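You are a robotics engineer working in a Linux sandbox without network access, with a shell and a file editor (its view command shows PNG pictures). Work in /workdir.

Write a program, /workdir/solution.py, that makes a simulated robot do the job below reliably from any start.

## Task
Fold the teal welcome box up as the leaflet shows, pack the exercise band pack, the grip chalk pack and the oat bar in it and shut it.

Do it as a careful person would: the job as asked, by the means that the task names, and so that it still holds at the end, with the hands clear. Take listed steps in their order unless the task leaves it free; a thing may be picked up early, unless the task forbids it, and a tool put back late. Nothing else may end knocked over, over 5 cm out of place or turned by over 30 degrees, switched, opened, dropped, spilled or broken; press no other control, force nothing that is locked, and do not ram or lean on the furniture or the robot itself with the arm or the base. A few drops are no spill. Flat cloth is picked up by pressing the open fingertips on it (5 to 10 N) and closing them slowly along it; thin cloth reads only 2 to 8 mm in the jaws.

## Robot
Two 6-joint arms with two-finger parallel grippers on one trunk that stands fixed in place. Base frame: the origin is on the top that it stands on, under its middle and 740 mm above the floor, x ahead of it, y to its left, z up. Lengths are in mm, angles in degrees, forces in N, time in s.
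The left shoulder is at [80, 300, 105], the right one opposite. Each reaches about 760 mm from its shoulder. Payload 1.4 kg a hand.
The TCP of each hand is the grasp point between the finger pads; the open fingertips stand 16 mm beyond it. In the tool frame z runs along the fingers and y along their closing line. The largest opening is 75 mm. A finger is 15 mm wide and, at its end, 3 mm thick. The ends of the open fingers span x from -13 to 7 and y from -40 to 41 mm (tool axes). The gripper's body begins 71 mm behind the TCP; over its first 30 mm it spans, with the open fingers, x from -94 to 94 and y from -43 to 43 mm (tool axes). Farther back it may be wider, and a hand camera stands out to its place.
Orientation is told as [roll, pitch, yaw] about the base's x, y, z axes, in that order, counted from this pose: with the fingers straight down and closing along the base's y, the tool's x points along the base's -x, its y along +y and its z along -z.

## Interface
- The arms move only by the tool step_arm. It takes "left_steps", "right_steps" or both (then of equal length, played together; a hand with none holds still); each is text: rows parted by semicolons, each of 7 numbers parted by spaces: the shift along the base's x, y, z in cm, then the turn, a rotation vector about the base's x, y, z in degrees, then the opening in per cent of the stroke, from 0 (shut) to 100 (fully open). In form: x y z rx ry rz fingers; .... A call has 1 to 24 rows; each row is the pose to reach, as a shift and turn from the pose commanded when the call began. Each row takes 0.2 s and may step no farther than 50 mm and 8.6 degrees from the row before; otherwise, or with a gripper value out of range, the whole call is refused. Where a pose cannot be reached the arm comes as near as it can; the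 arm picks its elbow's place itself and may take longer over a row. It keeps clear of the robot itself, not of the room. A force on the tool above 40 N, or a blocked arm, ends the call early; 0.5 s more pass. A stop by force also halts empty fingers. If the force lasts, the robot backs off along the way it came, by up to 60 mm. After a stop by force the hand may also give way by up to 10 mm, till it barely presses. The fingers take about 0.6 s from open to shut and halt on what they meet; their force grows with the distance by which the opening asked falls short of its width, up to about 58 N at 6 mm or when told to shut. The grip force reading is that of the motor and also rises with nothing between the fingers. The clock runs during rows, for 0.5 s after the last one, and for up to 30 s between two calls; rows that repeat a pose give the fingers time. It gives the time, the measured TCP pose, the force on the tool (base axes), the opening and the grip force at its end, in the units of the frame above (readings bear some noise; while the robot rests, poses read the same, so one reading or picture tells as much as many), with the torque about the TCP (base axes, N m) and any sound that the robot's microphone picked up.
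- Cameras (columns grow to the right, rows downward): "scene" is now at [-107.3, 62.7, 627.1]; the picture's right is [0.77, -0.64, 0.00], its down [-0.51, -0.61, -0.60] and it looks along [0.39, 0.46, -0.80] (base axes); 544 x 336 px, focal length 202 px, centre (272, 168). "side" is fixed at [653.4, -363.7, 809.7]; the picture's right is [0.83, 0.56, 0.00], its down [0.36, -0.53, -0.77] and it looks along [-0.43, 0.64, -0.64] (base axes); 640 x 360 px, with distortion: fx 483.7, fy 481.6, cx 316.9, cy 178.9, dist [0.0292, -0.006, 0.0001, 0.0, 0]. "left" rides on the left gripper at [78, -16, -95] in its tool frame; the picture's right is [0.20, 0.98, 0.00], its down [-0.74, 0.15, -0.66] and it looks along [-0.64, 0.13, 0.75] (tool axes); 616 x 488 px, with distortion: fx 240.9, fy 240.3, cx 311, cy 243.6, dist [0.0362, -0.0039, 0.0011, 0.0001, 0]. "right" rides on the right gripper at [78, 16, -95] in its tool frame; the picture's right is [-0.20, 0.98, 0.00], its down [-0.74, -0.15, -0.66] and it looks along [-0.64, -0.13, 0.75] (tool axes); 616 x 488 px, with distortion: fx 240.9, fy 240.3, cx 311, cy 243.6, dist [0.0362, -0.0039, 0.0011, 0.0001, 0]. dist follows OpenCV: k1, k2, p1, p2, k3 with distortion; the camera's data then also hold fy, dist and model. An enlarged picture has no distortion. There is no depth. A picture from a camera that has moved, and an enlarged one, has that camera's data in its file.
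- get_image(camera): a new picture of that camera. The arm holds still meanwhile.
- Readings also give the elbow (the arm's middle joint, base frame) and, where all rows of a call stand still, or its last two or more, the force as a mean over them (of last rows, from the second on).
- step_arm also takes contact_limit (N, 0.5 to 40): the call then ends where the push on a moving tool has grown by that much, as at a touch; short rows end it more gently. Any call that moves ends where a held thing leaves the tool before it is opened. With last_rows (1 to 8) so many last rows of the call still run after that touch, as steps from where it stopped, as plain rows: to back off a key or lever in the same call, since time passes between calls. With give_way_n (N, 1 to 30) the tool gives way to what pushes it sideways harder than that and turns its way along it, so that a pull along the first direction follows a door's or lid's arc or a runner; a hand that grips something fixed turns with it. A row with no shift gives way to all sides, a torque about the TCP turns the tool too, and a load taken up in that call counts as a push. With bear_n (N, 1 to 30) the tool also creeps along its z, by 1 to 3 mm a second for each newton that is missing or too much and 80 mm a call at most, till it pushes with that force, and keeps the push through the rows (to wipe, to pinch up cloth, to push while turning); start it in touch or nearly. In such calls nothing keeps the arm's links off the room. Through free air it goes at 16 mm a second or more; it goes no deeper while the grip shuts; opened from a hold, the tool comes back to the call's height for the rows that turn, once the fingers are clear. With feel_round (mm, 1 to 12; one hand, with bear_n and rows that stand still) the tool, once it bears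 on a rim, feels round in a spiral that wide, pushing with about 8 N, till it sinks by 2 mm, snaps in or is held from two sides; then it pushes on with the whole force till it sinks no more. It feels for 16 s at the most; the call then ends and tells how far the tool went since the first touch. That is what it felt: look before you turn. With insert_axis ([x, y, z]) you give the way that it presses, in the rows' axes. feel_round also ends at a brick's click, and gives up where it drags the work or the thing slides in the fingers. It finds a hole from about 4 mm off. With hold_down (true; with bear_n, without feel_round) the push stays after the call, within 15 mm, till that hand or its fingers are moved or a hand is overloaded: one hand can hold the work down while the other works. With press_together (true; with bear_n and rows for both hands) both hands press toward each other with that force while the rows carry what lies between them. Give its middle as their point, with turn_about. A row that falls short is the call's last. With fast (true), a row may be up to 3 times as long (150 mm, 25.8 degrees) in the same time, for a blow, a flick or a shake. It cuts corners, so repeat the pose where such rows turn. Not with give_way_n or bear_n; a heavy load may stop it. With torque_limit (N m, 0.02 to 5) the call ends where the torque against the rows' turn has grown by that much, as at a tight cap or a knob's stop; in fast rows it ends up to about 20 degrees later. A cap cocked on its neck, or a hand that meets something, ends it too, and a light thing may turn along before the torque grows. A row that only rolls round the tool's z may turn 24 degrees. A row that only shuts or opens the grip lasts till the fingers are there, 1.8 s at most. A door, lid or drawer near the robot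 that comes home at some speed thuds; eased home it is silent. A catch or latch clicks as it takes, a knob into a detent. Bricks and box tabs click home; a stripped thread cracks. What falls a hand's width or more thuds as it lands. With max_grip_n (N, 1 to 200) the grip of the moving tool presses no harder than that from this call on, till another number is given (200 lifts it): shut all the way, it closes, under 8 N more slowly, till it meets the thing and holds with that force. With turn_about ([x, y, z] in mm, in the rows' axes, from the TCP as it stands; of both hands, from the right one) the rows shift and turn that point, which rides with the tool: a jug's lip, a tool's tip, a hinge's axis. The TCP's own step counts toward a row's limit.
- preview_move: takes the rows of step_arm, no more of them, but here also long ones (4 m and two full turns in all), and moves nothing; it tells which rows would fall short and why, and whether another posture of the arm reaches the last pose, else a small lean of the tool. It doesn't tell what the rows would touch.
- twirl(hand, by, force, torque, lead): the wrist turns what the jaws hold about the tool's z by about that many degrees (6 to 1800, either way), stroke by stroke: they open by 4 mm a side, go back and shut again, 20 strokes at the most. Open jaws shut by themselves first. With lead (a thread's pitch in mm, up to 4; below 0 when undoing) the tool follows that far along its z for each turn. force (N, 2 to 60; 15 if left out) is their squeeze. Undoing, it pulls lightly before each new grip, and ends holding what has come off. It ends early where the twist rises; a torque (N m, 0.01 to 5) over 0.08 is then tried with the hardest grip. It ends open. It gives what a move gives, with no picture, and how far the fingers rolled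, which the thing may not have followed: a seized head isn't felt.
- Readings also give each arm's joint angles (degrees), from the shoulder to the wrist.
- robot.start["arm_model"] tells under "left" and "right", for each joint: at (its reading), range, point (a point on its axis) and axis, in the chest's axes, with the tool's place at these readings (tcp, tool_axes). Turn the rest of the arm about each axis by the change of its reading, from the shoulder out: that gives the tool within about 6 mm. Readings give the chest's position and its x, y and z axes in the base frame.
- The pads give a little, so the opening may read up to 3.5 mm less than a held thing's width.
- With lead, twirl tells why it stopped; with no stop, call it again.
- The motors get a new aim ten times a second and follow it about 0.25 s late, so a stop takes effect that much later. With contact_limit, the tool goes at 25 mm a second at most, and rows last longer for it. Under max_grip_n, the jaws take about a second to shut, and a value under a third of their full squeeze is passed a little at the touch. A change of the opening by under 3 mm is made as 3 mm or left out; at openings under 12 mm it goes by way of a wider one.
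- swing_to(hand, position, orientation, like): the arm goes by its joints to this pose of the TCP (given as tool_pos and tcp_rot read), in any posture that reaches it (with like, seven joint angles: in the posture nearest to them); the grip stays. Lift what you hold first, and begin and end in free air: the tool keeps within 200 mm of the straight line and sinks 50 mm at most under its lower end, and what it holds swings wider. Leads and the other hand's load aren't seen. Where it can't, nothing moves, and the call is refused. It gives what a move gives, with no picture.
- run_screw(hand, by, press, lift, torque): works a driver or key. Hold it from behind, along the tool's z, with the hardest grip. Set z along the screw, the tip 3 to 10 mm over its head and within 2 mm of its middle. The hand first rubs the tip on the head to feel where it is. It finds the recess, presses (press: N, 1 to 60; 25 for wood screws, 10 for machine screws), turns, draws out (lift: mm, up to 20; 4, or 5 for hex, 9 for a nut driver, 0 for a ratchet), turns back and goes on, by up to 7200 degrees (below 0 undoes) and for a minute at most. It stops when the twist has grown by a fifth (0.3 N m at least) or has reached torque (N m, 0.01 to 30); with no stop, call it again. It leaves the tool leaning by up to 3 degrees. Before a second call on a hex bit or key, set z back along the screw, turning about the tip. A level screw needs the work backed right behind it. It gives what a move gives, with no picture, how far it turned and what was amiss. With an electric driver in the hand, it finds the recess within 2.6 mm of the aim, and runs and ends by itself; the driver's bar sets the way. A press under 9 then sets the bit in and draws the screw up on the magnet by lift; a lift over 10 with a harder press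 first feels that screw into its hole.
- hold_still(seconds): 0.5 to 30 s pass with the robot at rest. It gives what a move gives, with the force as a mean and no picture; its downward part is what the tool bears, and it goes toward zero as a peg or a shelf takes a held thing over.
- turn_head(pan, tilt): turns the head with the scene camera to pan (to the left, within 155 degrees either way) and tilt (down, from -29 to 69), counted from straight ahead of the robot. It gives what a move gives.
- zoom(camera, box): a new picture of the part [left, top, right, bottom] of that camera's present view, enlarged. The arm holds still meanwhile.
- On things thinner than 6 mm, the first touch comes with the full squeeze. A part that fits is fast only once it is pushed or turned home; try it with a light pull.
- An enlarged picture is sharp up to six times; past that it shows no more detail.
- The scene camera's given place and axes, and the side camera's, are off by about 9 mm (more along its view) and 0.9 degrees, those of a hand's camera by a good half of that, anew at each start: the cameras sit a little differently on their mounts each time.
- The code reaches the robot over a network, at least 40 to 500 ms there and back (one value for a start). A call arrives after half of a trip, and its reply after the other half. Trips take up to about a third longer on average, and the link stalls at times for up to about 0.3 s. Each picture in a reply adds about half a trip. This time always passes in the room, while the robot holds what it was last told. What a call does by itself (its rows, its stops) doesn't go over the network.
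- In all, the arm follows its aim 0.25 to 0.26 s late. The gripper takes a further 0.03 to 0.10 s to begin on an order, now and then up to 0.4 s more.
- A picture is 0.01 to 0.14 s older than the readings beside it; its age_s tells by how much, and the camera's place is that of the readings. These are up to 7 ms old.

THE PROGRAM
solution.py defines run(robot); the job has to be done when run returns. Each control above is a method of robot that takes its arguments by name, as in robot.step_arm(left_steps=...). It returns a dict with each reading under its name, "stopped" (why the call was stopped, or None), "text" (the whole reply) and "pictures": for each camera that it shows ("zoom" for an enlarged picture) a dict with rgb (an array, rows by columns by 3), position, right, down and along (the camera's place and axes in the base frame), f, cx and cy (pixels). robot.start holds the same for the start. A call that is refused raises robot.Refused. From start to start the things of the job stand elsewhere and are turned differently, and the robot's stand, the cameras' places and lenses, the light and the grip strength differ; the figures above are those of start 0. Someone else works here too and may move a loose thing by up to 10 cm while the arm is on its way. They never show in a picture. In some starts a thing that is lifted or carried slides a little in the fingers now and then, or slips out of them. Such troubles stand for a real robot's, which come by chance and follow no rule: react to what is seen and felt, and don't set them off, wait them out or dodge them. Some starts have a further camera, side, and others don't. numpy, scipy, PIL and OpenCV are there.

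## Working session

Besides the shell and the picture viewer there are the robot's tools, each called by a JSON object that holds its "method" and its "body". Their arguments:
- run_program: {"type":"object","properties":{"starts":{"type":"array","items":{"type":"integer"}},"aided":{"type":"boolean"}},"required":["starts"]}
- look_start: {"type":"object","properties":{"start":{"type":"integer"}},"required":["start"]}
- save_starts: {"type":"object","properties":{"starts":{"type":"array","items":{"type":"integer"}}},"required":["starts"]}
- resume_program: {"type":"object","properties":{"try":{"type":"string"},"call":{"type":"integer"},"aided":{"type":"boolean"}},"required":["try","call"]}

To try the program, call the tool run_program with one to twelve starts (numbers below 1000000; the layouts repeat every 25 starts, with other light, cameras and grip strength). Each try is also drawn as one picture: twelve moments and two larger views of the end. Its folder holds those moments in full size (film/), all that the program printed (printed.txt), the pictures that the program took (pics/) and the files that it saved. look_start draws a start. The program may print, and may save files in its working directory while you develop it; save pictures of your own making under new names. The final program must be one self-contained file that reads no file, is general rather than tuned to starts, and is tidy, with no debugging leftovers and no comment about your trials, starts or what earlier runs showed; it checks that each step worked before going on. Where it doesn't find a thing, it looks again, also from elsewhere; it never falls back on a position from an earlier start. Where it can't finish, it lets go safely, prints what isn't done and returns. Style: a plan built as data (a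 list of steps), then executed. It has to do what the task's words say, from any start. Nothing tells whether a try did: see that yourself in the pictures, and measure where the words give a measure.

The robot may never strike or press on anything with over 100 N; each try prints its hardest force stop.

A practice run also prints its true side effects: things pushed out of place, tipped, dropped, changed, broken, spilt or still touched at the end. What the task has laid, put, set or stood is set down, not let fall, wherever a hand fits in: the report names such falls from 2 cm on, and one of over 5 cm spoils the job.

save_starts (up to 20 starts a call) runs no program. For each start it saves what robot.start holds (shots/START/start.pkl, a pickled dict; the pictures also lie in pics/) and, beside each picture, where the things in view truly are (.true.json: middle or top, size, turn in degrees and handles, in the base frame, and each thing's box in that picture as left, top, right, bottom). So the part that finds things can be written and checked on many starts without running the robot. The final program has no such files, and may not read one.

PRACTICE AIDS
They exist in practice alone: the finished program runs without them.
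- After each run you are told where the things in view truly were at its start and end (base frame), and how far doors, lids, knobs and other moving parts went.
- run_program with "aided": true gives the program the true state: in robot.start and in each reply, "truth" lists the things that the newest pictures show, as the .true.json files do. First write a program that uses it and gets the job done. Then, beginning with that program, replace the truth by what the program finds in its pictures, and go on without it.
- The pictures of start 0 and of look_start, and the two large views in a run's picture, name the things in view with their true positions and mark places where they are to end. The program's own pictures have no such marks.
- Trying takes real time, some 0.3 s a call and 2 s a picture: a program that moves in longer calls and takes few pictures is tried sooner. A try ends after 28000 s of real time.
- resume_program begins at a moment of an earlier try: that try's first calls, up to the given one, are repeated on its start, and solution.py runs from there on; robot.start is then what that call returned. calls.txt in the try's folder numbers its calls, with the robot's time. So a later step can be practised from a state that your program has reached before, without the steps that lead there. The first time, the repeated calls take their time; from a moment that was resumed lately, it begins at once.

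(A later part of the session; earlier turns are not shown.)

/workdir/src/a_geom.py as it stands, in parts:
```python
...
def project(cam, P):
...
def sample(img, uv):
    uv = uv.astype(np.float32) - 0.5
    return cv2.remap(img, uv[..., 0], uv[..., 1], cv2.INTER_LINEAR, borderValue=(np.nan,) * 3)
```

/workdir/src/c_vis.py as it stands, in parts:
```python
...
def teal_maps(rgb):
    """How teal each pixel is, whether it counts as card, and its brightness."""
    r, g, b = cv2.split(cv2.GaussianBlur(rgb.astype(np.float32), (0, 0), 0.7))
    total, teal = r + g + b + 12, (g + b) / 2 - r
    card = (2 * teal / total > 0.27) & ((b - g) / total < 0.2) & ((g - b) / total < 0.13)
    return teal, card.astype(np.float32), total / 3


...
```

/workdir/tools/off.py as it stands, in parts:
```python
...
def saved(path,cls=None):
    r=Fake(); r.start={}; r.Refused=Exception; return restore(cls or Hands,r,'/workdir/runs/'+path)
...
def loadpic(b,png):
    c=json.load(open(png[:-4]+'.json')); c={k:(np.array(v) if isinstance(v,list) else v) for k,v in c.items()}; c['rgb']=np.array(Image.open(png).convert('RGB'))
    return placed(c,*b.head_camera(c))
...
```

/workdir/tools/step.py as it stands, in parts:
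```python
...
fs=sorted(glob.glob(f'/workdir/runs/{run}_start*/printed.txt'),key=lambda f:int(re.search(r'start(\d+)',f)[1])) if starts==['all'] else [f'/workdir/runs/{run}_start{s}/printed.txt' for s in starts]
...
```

```bash
cd /workdir; cat src/f_fold.py
```

```text
# ------------------------------------------------------------------- folding

def other(hand):
    return "right" if hand == "left" else "left"


def ramp(a, start, end):
    return float(np.clip((a - start) / (end - start), 0, 1))


def between(table, a):
    """The row of a table, less its first column, where that column is a."""
    table = np.array(table, float)
    return [np.interp(a, table[:, 0], column) for column in table.T[1:]]


def touching(name, folds, point, A):
    """Where shut fingertips with axes A touch the outer face of a panel, those axes, and the face's inward normal."""
    R, t = panel_pose(name, folds)
    n = R @ EZ
    return R @ vec(*point, 0) + t - n * (6.5 * abs(n @ A[:, 0]) + 3 * abs(n @ A[:, 1])), A, n


def leaning(ahead, inward, camera):
    """Axes of fingers that point so many degrees toward +x and -y, with the camera at a heading."""
    azimuth = heading([ahead, -inward])
    return pointing(azimuth, np.hypot(ahead, inward), camera + 90 - azimuth)


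def beside(P, A, gap):
    """The middle of the jaws when the tip of the finger on the -y side is at P."""
    return P + A[:, 1] * np.sign(A[1, 1]) * gap / 2


FRONT_GRIP = leaning(0, 28, 90)


class Folder(Hands):
    def pin(self, hand, x, y, A, force, height=45):
        """Hold the card down with the shut fingers."""
        arm = self.arms[hand]
        self.go_to(hand, vec(x, y, height), A, 0)
        self.move(hand, (vec(x, y, 13), A))
        self.trim(hand, within=2)
        self.move(hand, (vec(x, y, 4), A), (vec(x, y, 3), A, 0, -6 * EZ), step=5)
        for _ in range(5):
            lack = force - self.reply[hand + "_ft_force"][2]
            if lack < 2:
                break
            self.play(**{hand: [(arm.aim, arm.grip, arm.push - min(lack, 6) * EZ)]})

    def unpin(self, hand, height=60):
        arm = self.arms[hand]
        p, R = arm.tip()
        self.play(**{hand: arm.line([(p, R), (p + EZ * 12, R), (p + EZ * height - R[:, 2] * [20, 20, 0], R)])})

    def sweep(self, hand, way, angles, force, most=12, chunk=3):
        """Lead the fingertips along way(angle), which gives their place, their axes, the direction
        in which the card resists, and perhaps their gap.

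        The push in that direction grows with the fingertips' lag. Returns the lag at the end."""
        parts = [angles[k:k + chunk] for k in range(0, len(angles), chunk)]
        for k, part in enumerate(parts + [angles[-1:]] * 3):
            ways = [(*way(a), 0)[:4] for a in part]
            stopped = self.move(hand, *[(P, A, gap, force * along) for P, A, along, gap in ways])
            P, A, along, _ = ways[-1]
            lag = (P - self.felt(hand)) @ along
            look(self,'sweep %d f%.1f lag%.1f'%(part[-1],force,lag),[hand])
            if k >= len(parts) - 1 and not stopped and (lag < 2 or force >= most):
                break
            if not stopped:
                along = self.keyed(P, A, 0, along)[3]
                force = float(np.clip(force + 0.8 * lag / (along @ self.arms[hand].give() @ along), 0, most))
        return lag

    def follow(self, hand, way, angles):
        """Go along way(angle) without pushing."""
        self.move(hand, *[way(a)[:2] for a in angles])

    def carry(self, goal):
        """Take the box by its front wall and bring it toward goal (x, y, yaw), as far as a wrist can turn."""
        start, turn, options = self.box.copy(), wrap(goal[2] - self.box[2]), []

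        def held(box, y, roll, z=37):
            return rot_z(box[2]) @ vec(-54, y, z) + [*box[:2], 0], pointing(box[2], 0, roll)

        for hand, y, roll, by in [(h, y, r, t) for h in HANDS for y in (-32, 32) for r in (0, 180) for t in (turn, turn - 360 * np.sign(turn))]:
            arm, way = self.arms[hand], []
            q, miss = arm.reach(*held(start, y, roll, 77))
            for t in np.linspace(0, 1, 19) if miss < 7 else ():
                box = start + vec(*(goal[:2] - start[:2]), by) * t
                q, miss = arm.solve(*held(box, y, roll), q)
                if miss > 1 or abs(q[5]) > 110 or min(self.clearance(hand, q), self.limb_room(hand, q, box)) < 15:
                    break
                way.append(box)
            if way:
                options.append((abs(wrap(goal[2] - way[-1][2])) + np.linalg.norm(goal[:2] - way[-1][:2]) + abs(by) / 100, hand, y, roll, way))
        if not options:
            raise Trouble("no hand reaches the front wall")
        _, hand, y, roll, way = min(options, key=lambda option: option[0])
        arm, (p, R) = self.arms[hand], held(start, y, roll, 22)
        aside = rot_z(start[2]) @ EX * min(0, 22 - 57.5 * cosd(self.folds["front"]))
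        self.go(hand, p + aside + 55 * EZ, R, 100)
        self.play(**{hand: arm.line([(p + aside, R), (p, R, 45), (p + 5 * EZ, R, 25), (p + 11 * EZ, R, 0), (p + 12 * EZ, R, 0)])})
        self.play(**{hand: arm.line([held(box, y, roll, 34) for box in way], 14, 5)})
        self.box = way[-1].copy()
        p, R = held(self.box, y, roll, 34)
        self.play(**{hand: arm.line([(p, R, 20), (p, R, 60), (p, R, 100), (p, R, 100), (p - rot_z(self.box[2]) @ EX * 10 + 50 * EZ, R)])})
        self.park(hand)

    def dwell(self, seconds):
        """A crease that is held bent for a while springs back less."""
        self.note(self.robot.hold_still(seconds=seconds))

    def lift_front(self):
        """Lift the overhanging end of the front wall, so that it stays partly up."""
        A = pointing(0, 60, 0)

        def way(a):
            R, t = panel_pose("front", {"front": a})
            return R @ vec(-102, 66, 4 * ramp(a, 10, 50) - 7) + t, A, R @ EZ

        self.go_to("left", vec(-138, 66, 25), A, 0)
        self.move("left", (vec(-132, 66, -20), A), (vec(-102, 66, -18), A))
        self.sweep("left", way, np.arange(3, 118, 6), 3, 7)
        self.move("left", *[way(a)[:2] for a in range(105, 34, -10)], (vec(-115, 60, 32), A))
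        self.folds["front"] = 60

    def lift_lid(self):
        """Lift the overhanging tuck, so that the back wall rises with the lid and stays partly up."""
        A = pointing(180, 60, 180)

        def way(a):
            R, t = panel_pose("tuck", {"back": a, "lid": min(a, 10)})
            return R @ vec(252, 62, 6 * ramp(a, 20, 60) - 9) + t, pointing(180, *between([(0, 60), (70, 58), (120, 40)], a), 180), R @ EZ

        self.go_to("right", vec(292, 62, 25), A, 0)
        self.move("right", (vec(288, 62, -26), A), (vec(252, 62, -24), A))
        self.sweep("right", way, np.arange(0, 115, 6), 1, 3)
        self.dwell(3)
        self.move("right", *[way(a)[:2] for a in range(105, 34, -10)], (vec(230, 40, 80), A))
        self.folds["back"] = 60

    def wall_way(self, wall, a):
        A = pointing(0, 62, 0) if wall == "front" else pointing(180, *between([(70, 62), (135, 42)], a), 180)
        return touching(wall, {wall: a}, (-98, 18) if wall == "front" else (100, 0), A)

    def bend_wall(self, wall, hand):
        """Bend a wall that is partly up over as far as it goes."""
        P, A, _ = self.wall_way(wall, 50)
        self.go_to(hand, P * [1.4, 1, 1], A, 0)
        self.sweep(hand, lambda a: self.wall_way(wall, a), np.arange(51, 136, 6), 3, 7)
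        self.folds[wall] = 135

    def let_up(self, **walls):
        """Let the walls that the hands hold bent rise again."""
        rows = {}
        for hand, wall in walls.items():
            P, A, _ = self.wall_way(wall, 55)
            keys = [(self.felt(hand), self.wall_way(wall, 135)[1])] + [self.wall_way(wall, a)[:2] for a in range(125, 54, -10)]
            rows[hand] = self.arms[hand].line([self.keyed(*key) for key in keys + [(P * [1.4, 1, 1.2], A)]])
            self.folds[wall] = 80
        self.play(**rows)

    def ear_way(self, wall, e):
        leans = {"front": [(45, -45, 30, 0), (80, -56, 35, -4), (125, -58, 34, -4), (150, -70, 27, -10)],
                 "back": [(-15, -124, 38, 34), (0, -106, 41, 16), (25, -90, 42, 0), (50, -63, 45, -27), (80, -45, 43, -45), (100, -43, 43, -45), (130, -27, 45, -48)]}
        name = f"left {wall} ear"
        return touching(name, {wall: self.folds[wall], name: e}, (70 if wall == "back" else -70, 125), pointing(*between(leans[wall], e)))

    def fold_ear(self, wall, hand, until=160, seconds=10):
        """Push an ear round and hold it overbent."""
        def way(e):
            return self.ear_way(wall, e)

        self.use(hand)
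        name = f"{hand} {wall} ear"
        start = self.folds.get(name, 0) - 22
        P, A, _ = way(start)
        self.go_to(hand, P - A[:, 2] * 45, A, 0)
        self.move(hand, (P, A))
        self.sweep(hand, way, np.linspace(start + 10, until, int((until - start) / 9)), 1.5, 5, 4)
        self.dwell(seconds)
        self.follow(hand, way, range(until - 10, 59, -10))
        P, A, _ = way(60)
        self.move(hand, (P - A[:, 2] * 50, A))
        self.folds[name] = 88

    def hold_front(self, hand):
        """Pinch the front wall, which stands it upright."""
        self.use(hand)
        A, P = FRONT_GRIP, on_panel("front", self.folds, -88, 51, 1.5)
        self.go_to(hand, P + [-6, 0, 0] - A[:, 2] * 50, A, 44)
        self.move(hand, (P + [-6, 0, -3], A), (P + [-3, 0, -3], A, 30), (P + [0, 0, -3], A, 15), *[(vec(-54.5, 51, 33), A, 0)] * 3)
        self.folds["front"] = 90

    def set_front(self, hand, height, force=0):
        """Lift the box by the pinched front wall, or press it on the table."""
        self.use(hand)
        key = vec(-54, 51, 33 + height), FRONT_GRIP, 0
        self.move(hand, key, *[(*key, -f * EZ) for f in (force / 4, force / 2)], step=8)
        if force:
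            self.move(hand, (*key, -force * EZ))

    def release(self, hand, gap=50, height=50):
        """Stop pressing, open the jaws and draw the hand back."""
        arm = self.arms[hand]
        p, R = arm.tip()
        self.play(**{hand: arm.line([(p, R), (p, R, 25), *[(p, R, gap / 0.75)] * 2])})
        self.play(**{hand: arm.line([(p, R, gap / 0.75), (p - R[:, 2] * height, R)])})

    def lid_corner(self, angle, away=0):
        """Jaws astride the lid, just above its crease, while the back wall stands at an angle."""
        A = rot(-EY * (angle - 90)) @ pointing(-90, 62, 90)
        return on_panel("lid", {"back": angle}, 127, 66, 1.5) - A[:, 2] * away, A

    def hold_back(self, hand):
        """Pinch the lid's lower corner, stand the back wall upright and press the box on the table."""
        self.use(hand)
        first = self.folds["back"]
        self.go_to(hand, *self.lid_corner(first, 70), 50)
        self.move(hand, self.lid_corner(first))
        self.trim(hand)
        look(self,'astride',[hand])
        self.move(hand, *[(*self.lid_corner(first), gap) for gap in (30, 15, 0, 0)])
        look(self,'pinch',[hand])
        self.move(hand, *[self.lid_corner(a) for a in np.linspace(first, 90, 6)], *[(*self.lid_corner(90), 0, -f * EZ) for f in (3, 6)])
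        look(self,'upright',[hand])
        self.folds["back"] = 90

    def rise_way(self, w):
        """The back of the inner finger lifts the free edge of the side's flap."""
        R, t = panel_pose("left wall", {"left wall": w})
        ahead, inward, gap, under, back = between([(0, -10, 50, 0, 12, 10), (30, -5, 45, 0, 12, 9), (60, 10, 30, 20, 10, 5), (88, 20, 20, 60, 9, 2.5)], w)
        A = leaning(ahead, inward, 180)
        return beside(R @ vec(-18 * ramp(w, 90, 40), 208 - under, -back) + t, A, gap), A, R @ EZ, gap

    def roll_way(self, a, wall=89):
        """The inner finger rolls the inner wall over, while the outer finger comes to hold the outer wall."""
        top = min(90, 0.62 * a)
        R, t = panel_pose("left inner", {"left wall": wall, "left top": top, "left inner": a - top})
        P = R @ vec(0, 198 + 6 * ramp(a, 60, 140), 0) + t + [-7 * ramp(a, 0, 80), 2.5 * max(0, cosd(a)), 0]
        ahead, inward, outer = between([(0, 20, 20, 150), (45, 28, 20, 116), (90, 33, 16, 104), (120, 33, 10, 93), (148, 33, 0, 90), (158, 33, 1, 89), (172, 33, 8, 89), (180, 33, 5, 89)], a)
        A, gap = leaning(ahead, inward, 180), min(70, (outer + 89 - wall - P[1]) / cosd(inward))
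        return beside(P, A, gap), A, R @ EZ, gap

    def raise_side(self, hand):
        """The other hand lifts the box, so that a finger gets under the side's flap and can raise it."""
        self.set_front(other(hand), 28)
        self.use(hand)
        P, A = self.rise_way(8)[:2]
        self.go_to(hand, P + [0, 35, 25], A, 0)
        self.move(hand, (P + [0, 30, 0], A))
        self.trim(hand)
        look(self,'before',[hand])
        self.move(hand, (P, A))
        look(self,'under',[hand])
        self.set_front(other(hand), 0, 11)
        self.use(hand)
        look(self,'down',[hand])
        self.sweep(hand, self.rise_way, np.linspace(12, 92, 16), 1.2, 2.5, 4)

    def roll_half(self, hand):
        self.use(hand)
        self.sweep(hand, self.roll_way, np.linspace(8, 92, 10), 2, 3, 5)

    def ease_side(self, hand):
        """Let the outer wall lean out a little, so that the back wall can pass its edge."""
        self.use(hand)
        self.move(hand, *[(P, A, gap, 2.5 * n) for wall in (84, 79, 74) for P, A, n, gap in [self.roll_way(92, wall)]])

    def roll_home(self, hand, wall=89):
        self.use(hand)
        for part in np.linspace(94, 180, 18).reshape(-1, 3):
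            keys = [(P, A, gap, 2.5 * ramp(a, 170, 130) * n) for a in part for P, A, n, gap in [self.roll_way(a, wall + (89 - wall) * ramp(a, 88, 108))]]
            if self.move(hand, *keys):
                self.move(hand, keys[-1])
            look(self,'roll %d'%part[-1],[hand])
        for inward in (0, 10, 0, 12, 0):
            self.move(hand, *[(vec(-7, 85, 10), leaning(33, inward, 180), 0)] * 2)
            look(self,'squeeze %d'%inward,[hand])
            if self.gap(hand) < 11 and not inward:
                break
        else:
            raise Trouble("the side wall does not go home")
        self.folds.update({hand + " wall": 90, hand + " top": 85, hand + " inner": 95})
        self.release(hand, 40, 65)

    def press_side(self, hand):
        """Press on the top of a side wall, which drives its tabs home and squares the box."""
        self.use(hand)
        A = leaning(22, 0, 90)
        self.go_to(hand, vec(-12, 83, 90), A, 0)
        self.move(hand, (vec(0, 83, 70), A))
        self.trim(hand)
        for force in (4, 9, 15):
            self.move(hand, (vec(0, 83, 61), A, 0, -force * EZ), step=5)
        look(self,'press',[hand])
        self.unpin(hand, 35)
```

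```bash
cd /workdir; cat src/g_pack.py src/h_lid.py
```

```text
# ------------------------------------------------------------------- packing

# Each pack's size, and the hue of its wrapper with the spread allowed.
PACKS = {"exercise band pack": (vec(95, 42, 17), 122, 32),
         "grip chalk pack": (vec(55, 40, 17), 220, 17),
         "oat bar": (vec(100, 32, 16), 21, 11)}
CORNERS = np.array([(x, y, z) for x in (-0.5, 0.5) for y in (-0.5, 0.5) for z in (0, 1)])
AROUND = np.array([(cosd(a), sind(a)) for a in range(0, 360, 10)])


def find_pack(cam, name, foot):
    """Fit a pack that stands at height foot to the patch of its colour. Returns (x, y, yaw) and the misfit in mm, or None."""
    size, hue, spread = PACKS[name]
    eye, level = cam["position"], foot + size[2]
    low = np.maximum(eye[:2] - 450, [-250, -400])
    X, Y = np.meshgrid(np.arange(low[0], EDGE + 20), np.arange(low[1], eye[1] + 450), indexing="ij")
    view = np.nan_to_num(sample(cam["rgb"].astype(np.float32) / 255, project(cam, np.dstack([X, Y, X * 0 + level]))))
    h, s, v = cv2.split(cv2.cvtColor(cv2.GaussianBlur(view, (0, 0), 0.8), cv2.COLOR_RGB2HSV))
    patches = []
    for least in (0.25, 0.35, 0.45, 0.55):
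        mask = cv2.morphologyEx(((np.abs(wrap(h - hue)) < spread) & (s > least) & (v > 0.1)).astype(np.uint8), cv2.MORPH_OPEN, np.ones((2, 2)))
        labels = cv2.connectedComponents(cv2.dilate(mask, np.ones((21, 21))))[1] * mask
        areas = np.bincount(labels.ravel())
        patches += [np.argwhere(labels == k).astype(np.float32) for k in np.nonzero((areas > 300) & (areas < 12000))[0]]
    best = None
    for patch in patches:
        seen = ((cv2.convexHull(patch)[:, 0] + low - 0.5) @ AROUND.T).max(0)
        along = np.linalg.eigh(np.cov(patch.T))[1][:, 1]

        def miss(x):
            rays = (CORNERS * size) @ rot_z(x[2]).T + [x[0], x[1], foot] - eye
            return ((eye + rays * (level - eye[2]) / rays[:, 2:])[:, :2] @ AROUND.T).max(0) - seen - x[3]

        for yaw in heading(along) + vec(0, 60, 120):
            fit = least_squares(lambda x: np.r_[miss(x), 3 * x[3]], [*(patch.mean(0) + low), yaw, 0], loss="soft_l1", max_nfev=15)
            misfit = np.sqrt(np.mean(fit.fun ** 2))
            if best is None or misfit < best[1]:
                best = fit.x[:3], misfit
    return best


BOARD = 8
PACK_GRIP = 6
LOOKOUTS = [(270, 75), (260, 105), (260, 45), (380, 90), (380, 60), (380, 115), (240, 10), (240, -20)]      # reach and heading


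class Packer(Folder):
    """The left hand stacks the packs in the middle of the box."""

    def over(self, spot, height, beyond=0):
        """Fingertips over a pack at (x, y, yaw), with the jaws across it and the camera toward the shoulder."""
        inward = heading(self.arms["left"].points[0][:2] - spot[:2])
        A = leaning(0, 0, inward + wrap(2 * (spot[2] - inward)) / 2)
        return vec(*spot[:2], height) - beyond * A[:, 0], A

    def spot_pack(self, name):
        """Find a pack with the hand camera, and end with the open hand above it."""
        for reach, angle in LOOKOUTS:
            self.go("left", *self.over(vec(*(self.arms["left"].points[0] + rot_z(angle) @ EX * reach)[:2], angle), 105), 100)
            found = find_pack(self.hand_view("left"), name, BOARD)
            for _ in range(4):
                if found is None or found[1] > 15:
                    break
                before = found[0]
                self.go("left", *self.over(before, 90, 18), 100)
                found = find_pack(self.hand_view("left"), name, BOARD)
                print('  pack',name,found)
                if found and found[1] < 3 and np.linalg.norm(found[0][:2] - before[:2]) < 20:
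                    return found[0]
        raise Trouble(f"the {name} is not to be seen")

    def holds(self, name):
        return -7 < self.gap("left") - PACKS[name][0][1] < 4

    def pick(self, name):
        """Take a pack up. Returns how far from its middle it is held, or None if it is not in the jaws."""
        arm, size, spot = self.arms["left"], PACKS[name][0], self.spot_pack(name)
        beyond = next((b for b in (0, size[0] / 10) if self.clearance("left", arm.reach(*self.over(spot, 10, b))[0]) > 8), size[0] / 4.5)
        (p, A), wide = self.over(spot, 0, beyond), min(100, (size[1] + 26) / 0.75)
        self.play(free=True, left=arm.line([(p + 40 * EZ, A, wide)]))
        self.trim("left", within=2)
        self.play(left=arm.line([(p + 16 * EZ, A), (p, A, wide, -EZ)], 8))
        p[2] = arm.tip()[0][2]
        print('  touch',p,arm.tip()[0])
        if p[2] < BOARD + 8:
            self.play(left=arm.line([(p + 3 * EZ, A, wide), (p + 3 * EZ, A, (size[1] + 12) / 0.75)]))
            self.play(left=[(arm.aim, 0, arm.push)], max_grip_n=PACK_GRIP)
            print('  shut',self.gap('left'),self.reply['left_finger_force'])
        self.play(left=arm.line([(p + 15 * EZ, A), (p + 36 * EZ, A)], 12))
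        return beyond if self.holds(name) else None

    def stow(self, name, floor):
        """Carry the held pack low over the table, and set it down in the box at height floor. Returns whether it got there."""
        self.use("left")
        arm, A, wide = self.arms["left"], leaning(5, 0, 90), PACKS[name][0][1] + 5
        way = [arm.reach(*self.keyed(vec(-25, y, z), A)[:2])[0] for y, z in ((230, 42), (175, 70))]
        stopped = self.play(left=arm.arc(way[0]) + arm.arc(way[1], start=way[0]))
        if stopped or not self.holds(name) or self.move("left", (vec(-15, 150, 80), A), (vec(-12, 30, 80), A), (vec(0, -4, 72), A)):
            return False
        self.trim("left")
        look(self,'over',['left'])
        self.move("left", (vec(3, -2, floor + 14), A), (vec(3, -2, floor + 5), A), step=8)
        look(self,'down',['left'])
        there, P = self.holds(name), self.felt("left")
        self.play(left=[(arm.aim, wide / 0.75, arm.push)], max_grip_n=200)
        look(self,'open',['left'])
        self.move("left", (P + EZ - A[:, 2] * 20, A), (P - A[:, 2] * (78 - P[2]), A), step=12)
        self.move("left", (vec(-22, 30, 84), A), (vec(-30, 170, 84), A), step=30)
        return there


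# ------------------------------------------------------------------- the lid

def tuck_grip(lid, tuck, away=0):
    """Jaws astride the tuck, from its free edge and slanting in from the side."""
    R, t = panel_pose("tuck", {"back": 90, "lid": lid, "tuck": tuck})
    A = R @ rot(EY * 90) @ leaning(0, 32, 90)
    return R @ vec(240, 38, 1.5) + t - A[:, 2] * away, A


def wing_way(w):
    A = pointing(*between([(25, -99, 60, -81), (50, -97, 60, -83), (100, -81, 61, -99), (130, -72, 62, -108), (160, -66, 62, -114)], w))
    return touching("left wing", {"back": 90, "left wing": w}, (177, 115), A)


def shutting(lid):
    """The folds at each angle of the lid, as it is shut with the tuck bent in far enough to pass the front wall."""
    return {"back": 90, "lid": lid, "tuck": between([(0, 45), (8, 54), (11, 72), (13, 96), (16, 110), (30, 117), (64, 118), (90, 92)], lid)[0]}


def tuck_way(lid):
    along, ahead, inward = between([(0, 42, 20, 28), (11, 41, 25, 26), (16, 37, 28, 25), (25, 35, 34, 22), (60, 35, 38, 18)], lid)
    return touching("tuck", shutting(lid), (216 + along, 0), leaning(ahead, inward, 90))


def lid_way(lid, along=22):
    return touching("lid", shutting(lid), (112 + along, 0), leaning(-26, 42, 135))


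class Closer(Packer):
    def hold_tuck(self, hand):
        """Pinch the tuck of the upright lid and press the box on the table."""
        self.use(hand)
        lid, tuck = self.folds["lid"] + self.folds["back"] - 90, self.folds["tuck"]
        self.go_to(hand, *tuck_grip(lid, tuck, 50), 44)
        self.move(hand, tuck_grip(lid, tuck))
        self.trim(hand)
        self.move(hand, *[(*tuck_grip(lid, tuck), gap) for gap in (30, 15, 0, 0)])
        self.move(hand, *[(*tuck_grip(0, 0), 0, -f * EZ) for f in (2, 4)])
        look(self,'tuck held',[hand],at=(30,0,90))

    def fold_wing(self, hand, until=160, seconds=10):
        """Push a wing round and hold it overbent."""
        self.use(hand)
        start = self.folds.get(hand + " wing", 0) - 24
        P, A, _ = wing_way(start)
        self.go_to(hand, P - A[:, 2] * 40, A, 0)
        self.move(hand, (P, A))
        self.sweep(hand, wing_way, np.linspace(start + 10, until, int((until - start) / 9)), 2, 5, 4)
        self.dwell(seconds)
        self.follow(hand, wing_way, range(until - 10, 59, -10))
        P, A, _ = wing_way(60)
        self.move(hand, (P - A[:, 2] * 50, A))
        self.folds[hand + " wing"] = 90

    def crease_tuck(self, hand, seconds=12):
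        """Bend the pinched tuck over, so that it stays bent far enough to be pushed on."""
        self.use(hand)
        for part in np.linspace(7, 84, 12).reshape(-1, 4):
            self.move(hand, *[(*tuck_grip(4 * ramp(a, 0, 20), a), 0, -4 * EZ) for a in part])
            look(self,'crease %d'%part[-1],[hand],at=(30,0,90))
        self.dwell(seconds)
        self.move(hand, *[(*tuck_grip(2, a), 0, -4 * EZ) for a in (75, 65, 55, 46)])
        self.folds.update(lid=0, tuck=48)
        self.release(hand, 40, 50)

    def shut(self, hand):
        """One hand bends the tuck in and draws it down behind the front wall.
        The other pushes back near the lid's crease, so that the box stays."""
        mate, arm = other(hand), self.arms[hand]
        self.use(mate)
        P, A, n = lid_way(12)
        self.go_to(mate, P - 22 * n - 15 * A[:, 2], A, 0)
        self.trim(mate)
        self.use(hand)
        P, A, n = touching("tuck", self.folds, (258, 0), tuck_way(0)[1])
        self.go_to(hand, P - 25 * n, A, 0)
        self.trim(hand)
        self.move(hand, (P, A))
        look(self,'touch',[hand],at=(30,0,90))
        self.sweep(hand, tuck_way, [4, 8, 9.5, 11, 12, 12.5, 13, 14.5, 16], 2.5, 5)
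        force = vec(np.linalg.norm(arm.push), 0.5)
        for part in ([16, 17], [21, 26], [31, 36], [41, 46], [50, 54], [57, 60], [63, 66], [68, 70], [72, 72]):
            rows = {hand: [], mate: []}
            for a in part:
                self.use(mate)
                P, A, n = lid_way(a)
                rows[mate].append(self.keyed(P, A, 0, n * between([(16, 1.5), (36, 4.5), (50, 7), (70, 10)], a)[0]))
                self.use(hand)
                P, A, n = tuck_way(a)
                rows[hand].append(self.keyed(P, A, 0, force[0] * n + force[1] * np.cross(EY, n)))
            self.play(**{h: self.arms[h].line(rows[h]) for h in HANDS})
            axes = np.array([n, np.cross(EY, n)]) @ rot_z(-self.box[2])
            lag = axes @ (rows[hand][-1][0] - arm.tip()[0])
            force = np.clip(force + 0.6 * np.linalg.solve(axes @ arm.give() @ axes.T, lag), [2, -1.5], [7, 3])
            look(self,'shut %d lag %s f %s'%(part[-1],lag,force),[hand,mate],at=(10,0,70),half=200)
        P = self.felt(hand)
        self.move(hand, (P, A), (P - 3 * n + 10 * EZ, A), (P - 15 * n - 50 * A[:, 2], A), step=8)
        self.use(mate)
        look(self,'in',[mate],at=(10,0,70),half=200)
        for a, f in ((78, 12), (85, 14), (90, 16)):
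            P, A, n = lid_way(a)
            self.move(mate, (P, A, 0, f * n))
            look(self,'lid',[mate],at=(10,0,70),half=200)
        self.dwell(5)
        self.unpin(mate)
        self.folds.update(lid=90, tuck=90)
```

```bash
cd /workdir; cat src/i_job.py src/dev.py exp/full.py exp/calib.py; cat tmp/sag.py | head -80
```

```text
# ------------------------------------------------------------------ the plan

class Job(Closer):
    def attempt(self, action, *args):
        action(self, *args)

    def set_out(self):
        self.play(free=True, left=self.arms["left"].line([(vec(240, 420, 110), rot_z(30) @ DOWN)]),
                  right=self.arms["right"].line([(vec(250, -330, 85), rot_z(60) @ DOWN)]))
        self.lay_out(BRINK - [30, 0, 0], (15, 30, 10))

    def calibrate(self):
        for h in HANDS:
            self.play(**{h: [(self.arms[h].aim, 100, np.zeros(3))] * 3})
            print('tips', self.see_tips(h))
        for h in HANDS:
            self.survey(h, 7)
            self.park(h)
        self.lay_out(BRINK, (7, 14, 5))
        print(self.box, self.head_err, *[a.err for a in self.arms.values()], len(self.views), self.adjust().cost, sep='\n')

    def stand_walls(self):
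        self.use("left")
        self.pin("right", 5, 10, pointing(180, 45, 180), 20)
        self.lift_front()
        self.bend_wall("front", "left")
        P, A = self.felt("left"), self.wall_way("front", 135)[1]
        self.move("left", (P, A, 0, vec(4, 0, -6)))
        self.unpin("right")
        self.move("left", (P, A, 0, vec(4, 0, -11)))
        self.lift_lid()
        self.bend_wall("back", "right")
        self.dwell(25)
        self.let_up(left="front", right="back")
        self.park(*HANDS)
        self.observe({"front": 8, "back": 8, "lid": 8, "tuck": 5})

    def turn_box(self):
        for _ in range(4):
            if (np.abs(wrap(self.box - PLACE)) < [12, 20, 7]).all():
                return
            self.carry(PLACE)
            self.face(self.to_base(30, 0, 0))
            self.observe({"front": 5, "back": 5, "lid": 3, "tuck": 3}, (15, 15, 6))
        raise Trouble("the box does not come into place")

    def fold_ears(self, hand):
        self.use(other(hand))
        self.pin(other(hand), 0, 30, pointing(-90, 28, -90), 18)
        for wall in ("back", "front"):
            self.fold_ear(wall, hand)
            self.observe({"front": 4, "back": 4, f"{hand} {wall} ear": 15})
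        self.park(hand)
        self.unpin(other(hand))
        self.park(other(hand))
        self.observe({"front": 4, "back": 4, hand + " front ear": 8, hand + " back ear": 8})

    def close_side(self, hand):
        mate = other(hand)
        self.hold_front(mate)
        self.set_front(mate, 0, 6)
        self.observe({"front": 3, "back": 3})
        self.raise_side(hand)
        self.roll_half(hand)
        if mate + " wall" in self.folds:
            self.roll_home(hand)
        else:
            self.ease_side(hand)
            self.release(mate)
            self.folds.update({"front": 83, hand + " wall": 80, hand + " top": 66, hand + " inner": 22})
            self.observe({"front": 4, "back": 4, "lid": 3})
            self.hold_back(mate)
            self.roll_home(hand, 74)
        self.release(mate, 46, 70)
        self.park(mate)
        self.heard = ""
        self.press_side(hand)
        self.park(hand)
        self.observe({"front": 3, "back": 3, "lid": 3})

    def put_in(self, name):
        floor = 3 + sum(PACKS[n][0][2] for n in list(PACKS)[:list(PACKS).index(name)])
        if self.pick(name) is None:
            raise Trouble("not picked")
        print(items(self))
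        self.observe()
        if not self.stow(name, floor):
            raise Trouble("not stowed")

    def fold_wings(self):
        self.park("left")
        self.face(self.to_base(30, 0, 80))
        self.observe({"lid": 3, "tuck": 3}, at=(30, 0, 90))
        print(items(self))
        self.hold_tuck("right")
        self.fold_wing("left")
        self.park("left")
        self.release("right", 44, 50)
        self.park("right")
        self.observe({"lid": 4, "tuck": 4, "left wing": 12}, at=(30, 0, 90))
        self.hold_tuck("left")
        self.fold_wing("right")
        self.park("right")
        self.crease_tuck("left")
        self.park("left")
        self.observe({"lid": 5, "tuck": 10, "left wing": 8, "right wing": 12}, at=(30, 0, 90))

    def shut_lid(self):
        self.shut("left")
        self.folds.update(lid=50, tuck=60)
        self.park(*HANDS)
        self.folds.update(lid=90, tuck=90)
        self.observe({"lid": 10}, at=(0, 0, 50), half=180)


PLAN = [("lay the blank out", Job.set_out),
        ("measure the arms", Job.calibrate),
        ("stand the front and back walls up", Job.stand_walls),
        ("turn the box", Job.turn_box),
        *[(f"fold the {h} ears in", Job.fold_ears, h) for h in HANDS],
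        *[(f"roll the {h} wall over", Job.close_side, h) for h in HANDS],
        *[(f"pack the {name}", Job.put_in, name) for name in PACKS],
        ("fold the wings and the tuck in", Job.fold_wings),
        ("shut the lid", Job.shut_lid)]

import pickle, os
np.set_printoptions(suppress=True, precision=1, linewidth=200)
class Spy:
    late=False; verbose=False
    def __init__(s,robot): s._r=robot; s.start=robot.start; s.Refused=robot.Refused; s.n=0; s.T={}; s.fresh=set(); s._up(robot.start)
    def _up(s,r):
        if r.get('truth'): s.fresh=set()
        for t in r.get('truth',[]):
            k=t['name'].replace('teal welcome box','').strip() or 'box'; s.T[k]=t; s.fresh.add(k)
        if r.get('stopped'): print('STOP call',s.n,r['stopped'][:90])
        for l in r.get('text','').split('\n'):
            if any(w in l.lower() for w in ('click','thud','sound','heard','crack')): print('  SOUND',s.n,l[-160:]); continue
            if ':' not in l or not any(l.startswith(x) for x in ('clock','left_','right_','chest','head','left joints','right joints')):
                if l and l!='taken' and 'stops so far' not in l and 'stopped in row' not in l and 'times;' not in l and 'enlarged' not in l: print('  TEXT',s.n,l[:200])
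        return r
    def __getattr__(s,name):
        def f(**kw):
            s.n+=1; return s._up(getattr(s._r,name)(**kw))
        return f
    def angles(s,skip=()):
        b=s.T.get('box')
        if not b: return ''
        return 'box %d,%d,%d y%d t%s '%(*b['centre'],wrap(b['yaw']+90),b.get('tilt'))+' '.join('%s=%.0f'%(''.join(w[0] for w in n.split())+('' if n in s.fresh else '?'),t['now']) for n,t in sorted(s.T.items()) if 'now' in t and abs(t['now'])>1.5 and not (s.late and not any(w in n for w in ('lid','tuck'))))
def show(b,tag,hands=HANDS):
    for h in hands:
        a=b.arms[h]; p,R=a.pose(); p1,R1=a.pose(a.aim); t=p+R[:,2]*TIP
        print(tag,h[0],'#%d'%b.robot.n,'tip',t,'off',t-p1-R1[:,2]*TIP,'dq',a.q-a.aim,'F',np.array(b.reply[h+'_ft_force']),'gap',b.gap(h))
def save(b,name):
    r=b.robot; b.robot=None; rep=b.reply; b.reply={k:v for k,v in rep.items() if k!='pictures'}
    pickle.dump((b.__dict__|{'arms':{h:a.__dict__ for h,a in b.arms.items()}},r.n,r.T),open(name+'.pkl','wb')); b.robot=r; print('CHECKPOINT',name,'call',r.n)
def restore(cls,robot,path):
    d,n,T=pickle.load(open(path,'rb')); b=cls.__new__(cls); b.folds={}; b.__dict__.update(d); arms={}
    for h,x in d['arms'].items(): arms[h]=Arm.__new__(Arm); arms[h].push=np.zeros(3); arms[h].__dict__.update(x)
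    b.arms=arms; b.robot=Spy(robot); b.robot.n=n; b.robot.T=T|b.robot.T; return b


def preview(b,h,poses):
    a=b.arms[h]; p0,R0=a.chain(a.told)[:2]
    t='; '.join(' '.join('%.3f'%v for v in (*(p-p0)/10,*rotvec(R@R0.T),a.grip)) for p,R in poses)
    b.robot.n+=1; return b.robot._r.preview_move(**{h+'_steps':t})['text']

def tipbox(b,h):
    p,R=b.arms[h].pose(); return rot_z(-b.box[2])@(p+R[:,2]*TIP-[*b.box[:2],0])
def look(b,tag,hands=(),at=(0,0,20),half=260):
    if Spy.verbose: b.close_up(b.to_base(*at),half)
    print('   ',tag,'#%d'%b.robot.n,*['%s%s F%s g%.1f'%(h[0],b.felt(h),rot_z(-b.box[2])@np.array(b.reply[h+'_ft_force'])*[1,b.side,1],b.gap(h)) for h in hands],b.robot.angles() if Spy.verbose else '')

def seen(b,spread,errors):
    print('  seen #%d' % b.robot.n, b.box, '%d/%d'%tuple(np.sum(list(b.shown.values()),0)), ' '.join('%s=%.0f(%.1f,%d/%d)' % (''.join(w[0] for w in n.split()), b.folds[n], errors[n], *b.shown[n]) for n in spread or {}), '|', b.robot.angles())
def items(b): return ' '.join('%s%s %s y%d t%d'%(n[:5],'' if n in b.robot.fresh else '?',np.array(t['centre']),t['yaw'],t['tilt']) for n,t in b.robot.T.items() if n in PACKS)
def devrun(robot,first=0,last=99,path=None):
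    import traceback,time
    b=restore(Job,robot,'/workdir/runs/'+path) if path else Job(Spy(robot))
    log=[]
    for k,(what,action,*args) in list(enumerate(PLAN))[first:last+1]:
        print('STEP',k,what,'t=%d'%b.reply['clock'],'cpu=%d'%time.process_time())
        try: b.attempt(action,*args)
        except Exception as e:
            print(traceback.format_exc()[-900:]); log.append('FAILED %d %s: %s'%(k,what,e)); save(b,'fail'); b.close_up(b.to_base(0,0,30),250); break
        finally: log.append('%d#%d %s'%(k,b.robot.n,b.robot.angles()[:21]))
        save(b,'s%d'%k)
    print(' '*3000); print(' | '.join(log[-4:])); print(b.robot.angles(),items(b))
def run(robot):
    devrun(robot)
def wide(self, hand, count):
    arm, rng = self.arms[hand], np.random.default_rng(SIGN[hand] + 7)
    outline = FLAT_POINTS @ rot_z(self.box[2]).T + [*self.box[:2], 0]
    good = []
    for _ in range(3000):
        p = vec(*rng.uniform([170, -130, 45], [340, 190, 170])) * [1, SIGN[hand], 1]
        R = pointing(rng.uniform(-190, 40) * SIGN[hand], rng.uniform(0, 62), rng.uniform(-180, 180))
        cam = placed(arm.lens, p + R @ arm.mount[0], R @ arm.mount[1])
        u, v = project(cam, outline).T
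        if ((u > 0) & (u < 2 * cam["cx"]) & (v > 0) & (v < cam["cy"] + 15)).sum() < 130 or cam["position"][2] < 100:
            continue
        q, miss = arm.reach(p + R[:, 2] * TIP, R)
        if miss < 0.5 and np.minimum(q - arm.lo, arm.hi - q).min() > 3 and self.clearance(hand, q) > 35 and self.box_room(hand, q, 100) > 30:
            good.append(q)
        if len(good) >= 130:
            break
    chosen = [good[0]]
    while len(chosen) < count:
        chosen.append(max(good, key=lambda q: min(np.linalg.norm((q - c) * [1.5, 1.5, 1, 1.5, 1.5, 0.7]) for c in chosen)))
    k = 0
    while chosen:
        q = chosen.pop(int(np.argmin([np.abs(c - arm.aim).max() for c in chosen])))
        try: self.swing(hand, q)
        except Trouble: continue
        self.add_view(hand, self.hand_view(hand)); k += 1
        if k % 6 == 0:
            d = -arm.way * 2.5
            self.play(left=[(arm.aim + d, 100, np.zeros(3))]) if hand == 'left' else self.play(right=[(arm.aim + d, 100, np.zeros(3))])
            self.add_view(hand, self.hand_view(hand))
            self.see_tips(hand)
def run(robot):
    b = Job(Spy(robot)); b.set_out()
    for h in HANDS:
        b.play(**{h: [(b.arms[h].aim, 100, np.zeros(3))] * 3}); print('tips', b.see_tips(h))
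    for h in HANDS:
        b.survey(h, 7); b.park(h)
    save(b, 'cal7')
    for h in HANDS:
        wide(b, h, 40); b.park(h)
    for P in ((300, 0), (300, 200), (150, 300), (300, -200), (450, 0), (200, 0), (200, -250)):
        b.face(vec(*P, 0)); b.add_view("scene", b.close_up(b.to_base(50, 0, 0), 330))
    save(b, 'dense'); print(' ' * 3000, len(b.views), len(b.tips), b.robot.T['box'])
exec(open('/workdir/tools/off.py').read())
D=pickle.load(open('/workdir/tmp/D.pkl','rb')); np.set_printoptions(precision=2)
for h in HANDS:
    q=np.vstack([d['q'] for d in D if d['h']==h]); tq=np.vstack([d['tq'] for d in D if d['h']==h]); ph=q[:,1:4].sum(1); a=saved('063_start2/dense.pkl',Job).arms[h]
    for j,X in ((3,[sind(ph),sind(ph)*sind(q[:,4])]),(4,[cosd(ph)*cosd(q[:,4])]),(1,[np.array([a.load(x)[0] for x in q])])):
        X=np.array(X).T; c=np.linalg.lstsq(X,tq[:,j],rcond=None)[0]; print(h,j,c,'rms',np.std(tq[:,j]-X@c),'of',np.std(tq[:,j]))
def find_edge(cam):
    xs, ys = np.arange(250.0, 450), np.arange(-330.0, 331, 10)
    X, Y = np.meshgrid(xs, ys, indexing="ij")
    light = np.log(sample(cv2.GaussianBlur(cam["rgb"].astype(np.float32), (0, 0), 0.6), project(cam, np.dstack([X, Y, X * 0]))) + 8)
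    step = np.percentile(np.nan_to_num(np.linalg.norm(light[10:] - light[:-10], axis=2)), 40, axis=1)
    step = np.convolve(step, np.ones(7) / 7, "same")
    return xs[5 + step.argmax()], step.max(), np.delete(step, range(max(0,step.argmax()-15), min(len(step),step.argmax()+15))).max()
for s in (1,2,3,4,5,6,7,8,9,11):
    b=saved(f'062_start{s}/s1.pkl',Job); fs=sorted(glob.glob(f'/workdir/runs/062_start{s}/pics/*_scene.png')); T=b.robot.T['box']
    print(s,'gauge',b.box[0]-T['centre'][0],[np.round(find_edge(loadpic(b,f)),2) for f in fs[1:6:2]])
```

```bash
cd /workdir; cat tools/off.py tools/dry.py tools/step.py; cat > tmp/edge.py <<'EOF'
exec(open('/workdir/tools/off.py').read())
def find_edge(cam):
    xs = np.arange(240.0, 460)
    X, Y = np.meshgrid(xs, np.arange(-400.0, 401, 10), indexing="ij")
    uv = project(cam, np.dstack([X, Y, X * 0]))
    light = np.log(sample(cv2.GaussianBlur(cam["rgb"].astype(np.float32), (0, 0), 0.6), uv) + 8)
    light[sample(cv2.dilate(teal_maps(cam["rgb"])[1], np.ones((5, 5))), uv) > 0] = np.nan
    step = np.ma.median(np.ma.masked_invalid(np.linalg.norm(light[10:] - light[:-10], axis=2)), axis=1).filled(0)
    step = np.convolve(step, np.ones(7) / 7, "same")
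    return xs[5 + step.argmax()], step.max(), np.delete(step, range(max(0,step.argmax()-15), min(len(step),step.argmax()+15))).max()
np.set_printoptions(precision=2)
for s in (1,2,3,4,5,6,7,8,9,11):
    b=saved(f'062_start{s}/s1.pkl',Job); fs=sorted(glob.glob(f'/workdir/runs/062_start{s}/pics/*_scene.png')); T=b.robot.T['box']
    print(s,'gauge %.1f'%(b.box[0]-T['centre'][0]),*[np.round(find_edge(loadpic(b,f)),2) for f in fs[1:12:2]])
EOF
python3 tmp/edge.py
```

```text
import pickle,sys,glob
src=''.join(open(f).read() for f in sorted(glob.glob('/workdir/src/[a-z]_*.py'))+['/workdir/src/dev.py'])
exec(src)
class Fake: pass
def fake(n=0):
    r=Fake(); r.start=pickle.load(open(f'/workdir/shots/{n}/start.pkl','rb')); b=Hands(r); b.box=vec(236,0,0); return b
def F(**k):
    d={}
    for n,v in k.items():
        n=n.replace('_',' ')
        if n in PANELS: d[n]=v
        else: d['left '+n]=d['right '+n]=v
    return d
def saved(path,cls=None):
    r=Fake(); r.start={}; r.Refused=Exception; return restore(cls or Hands,r,'/workdir/runs/'+path)
import json
from PIL import Image
def loadpic(b,png):
    c=json.load(open(png[:-4]+'.json')); c={k:(np.array(v) if isinstance(v,list) else v) for k,v in c.items()}; c['rgb']=np.array(Image.open(png).convert('RGB'))
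    return placed(c,*b.head_camera(c))
def overlay(cam,box,folds,balls=np.zeros((0,4)),s=2):
    im=cv2.resize(cam['rgb'],None,fx=s,fy=s,interpolation=cv2.INTER_CUBIC); v=in_box(cam,box)
    for u in project(v,rim_points(folds,seen_rims(v,folds,balls))[0]): cv2.circle(im,tuple(np.round(u*s-.5).astype(int)),1,(255,0,0),-1)
    return im
def tipfor(name,folds,point,lean):
    R,t=panel_pose(name,folds); n=R@EZ; A=pointing(*lean)
    return R@vec(*point,0)+t-n*(6.5*abs(n@A[:,0])+3*abs(n@A[:,1]))
def rooms(b,hand,q,grip,folds,skip=18):
    p,R=b.arms[hand].tip(q); H=hand_points(hand,grip*.75); H=H[H[:,2]<-skip]; W=H@R.T+p
    on=np.where(W[:,0]<EDGE+3,W[:,2],np.hypot(W[:,0]-EDGE,np.maximum(W[:,2],0))).min()
    P=(W-[*b.box[:2],0])@rot_z(b.box[2]); best=(1e9,'',0)
    for name in PANELS:
        R,t=panel_pose(name,folds); Q=(P-t)@R; u,v=np.clip(Q[:,:2]*2+600.5,0,1199).astype(int).T
        d=np.hypot(OUTSIDE[name][v,u]+np.maximum(np.abs(Q[:,:2]).max(1)-300,0),Q[:,2]-1.5)-1.5; i=d.argmin()
        if d[i]<best[0]: best=(d[i],name,H[i])
    own,limbs=b.arms[hand].spheres(q); d=card_room((np.vstack([own[-2:],limbs[-4:]])[:,:3]-[*b.box[:2],0])@rot_z(b.box[2]),folds)-36
    if d<best[0]: best=(d,'ARM',(0,0,0))
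    return best,on
def span(b,hand,key,foldlist,cont=False,skip=18):
    p,R,g,_=b.keyed(*key); a=b.arms[hand]; q,m=a.solve(p,R) if cont else a.reach(p,R); a.aim=q
    rs=[rooms(b,hand,q,g or 0,f,skip) for f in foldlist]
    print(hand[0],np.round(key[0]).astype(int),'q',np.round(q).astype(int),'MISS%.0f'%m if m>1 else '','clr%.0f'%b.clearance(hand,q),'T%.0f'%rs[0][1],
      ' '.join('%.0f%s'%(r[0][0],'(%s@%d,%d,%d)'%(''.join(w[:2] for w in r[0][1].split()),*r[0][2]) if r[0][0]<8 else '') for r in rs))
exec(open('/workdir/tools/off.py').read())
import collections
def look(*a,**k): pass
def items(b): return ''
W=collections.defaultdict(lambda:[0,999,999,999])
_line=Arm.line
def where():
    f=sys._getframe(2); names=[]
    while f:
        n=f.f_code.co_name
        if n not in ('move','play','line','line2','go','go_to','swing','sweep','follow','<module>','<listcomp>','<dictcomp>','attempt','dry','where'): names.append(n)
        f=f.f_back
    return '<'.join(names[:2])
def line2(s,poses,*a,**k):
    rows=_line(s,poses,*a,**k)
    m=np.linalg.norm(s.tip(rows[-1][0])[0]-poses[-1][0])+0.7*np.linalg.norm(rotvec(s.tip(rows[-1][0])[1]@poses[-1][1].T))
    w=W[where()+':'+s.hand[0]]; w[0]=max(w[0],m); return rows
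Arm.line=line2
class Dry(Job):
    def play(s,free=False,**rows):
        rows={h:r for h,r in rows.items() if h in HANDS}
        for k in range(max(len(r) for r in rows.values())):
            for h,r in rows.items():
                a=s.arms[h]; a.aim,a.grip,a.push=r[min(k,len(r)-1)]; a.q=a.told=a.aim
            for h in rows:
                a=s.arms[h]; w=W[where()+':'+h[0]]; w[1]=min(w[1],s.clearance(h,a.aim)); w[3]=min(w[3],np.minimum(a.aim-a.lo,a.hi-a.aim).min())
                if s.box is not None: w[2]=min(w[2],s.limb_room(h,a.aim,s.box))
        for h in rows: s.reply[h+'_ft_force']=-s.arms[h].push; s.reply[h+'_finger_gap']=s.arms[h].grip*.75
    def observe(s,*a,**k): pass
    def face(s,*a): pass
    def dwell(s,*a): pass
    def trim(s,*a,**k): pass
    def anchor(s,*a): pass
def dry(path,box,action,*args):
    b=saved(path,Dry)
    if box is not None: b.box=np.array(box,float)
    try: action(b,*args); return b,''
    except Trouble as e: return b,str(e)
def report(show=lambda w:w[0]>2 or w[1]<25 or w[2]<10):
    print('   ',' ; '.join('%s miss%.0f clr%.0f limb%.0f'%(k,*w[:3]) for k,w in W.items() if show(w))); W.clear()
import sys,re,glob
run,starts,steps=sys.argv[1],sys.argv[2].split(','),[int(k) for k in sys.argv[3].split(',')]; pat=sys.argv[4] if len(sys.argv)>4 else '.'; W=int(sys.argv[5]) if len(sys.argv)>5 else 170
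fs=sorted(glob.glob(f'/workdir/runs/{run}_start*/printed.txt'),key=lambda f:int(re.search(r'start(\d+)',f)[1])) if starts==['all'] else [f'/workdir/runs/{run}_start{s}/printed.txt' for s in starts]
for f in fs:
    k=None; print('==',f.split('/')[3])
    for l in open(f):
        m=re.match(r'STEP (\d+)',l)
        if m: k=int(m[1]); continue
        if k in steps and l.strip() and re.search(pat,l) and not l.startswith(('CHECKPOINT','  File')): print(re.sub(r'\[ +','[',re.sub(r' +',' ',l.strip()))[:W])
1 gauge -11.4 [331.     0.93   0.14] [330.     0.85   0.15] [328.     0.85   0.14]
2 gauge -3.0 [334.     1.11   0.13] [336.     1.06   0.17] [338.     1.01   0.17] [337.     0.98   0.15]
3 gauge -0.2 [344.     1.05   0.16] [339.     0.98   0.16] [337.     1.06   0.14] [341.     0.81   0.16]
4 gauge -2.3 [338.     1.17   0.15] [339.     0.98   0.18] [338.     0.74   0.17] [336.     0.64   0.19]
5 gauge -14.3 [326.     1.25   0.15] [325.     1.22   0.17] [326.     1.18   0.15] [324.     1.15   0.16]
6 gauge -8.5 [329.     1.27   0.13] [336.     1.25   0.16] [337.     1.3    0.15] [337.     1.01   0.14]
7 gauge -5.0 [335.     1.3    0.15] [335.     1.08   0.16] [337.     1.32   0.15] [335.     0.78   0.15] [336.     1.18   0.16]
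8 gauge -11.2 [332.     0.84   0.16] [334.     0.72   0.15] [324.     1.07   0.17] [322.     0.98   0.16]
9 gauge -7.6 [331.     1.67   0.16] [334.     1.62   0.16] [336.     1.76   0.16] [332.     1.22   0.15]
11 gauge -6.5 [333.     1.07   0.14] [332.     0.92   0.17] [334.     0.91   0.17] [333.     0.77   0.18]
```

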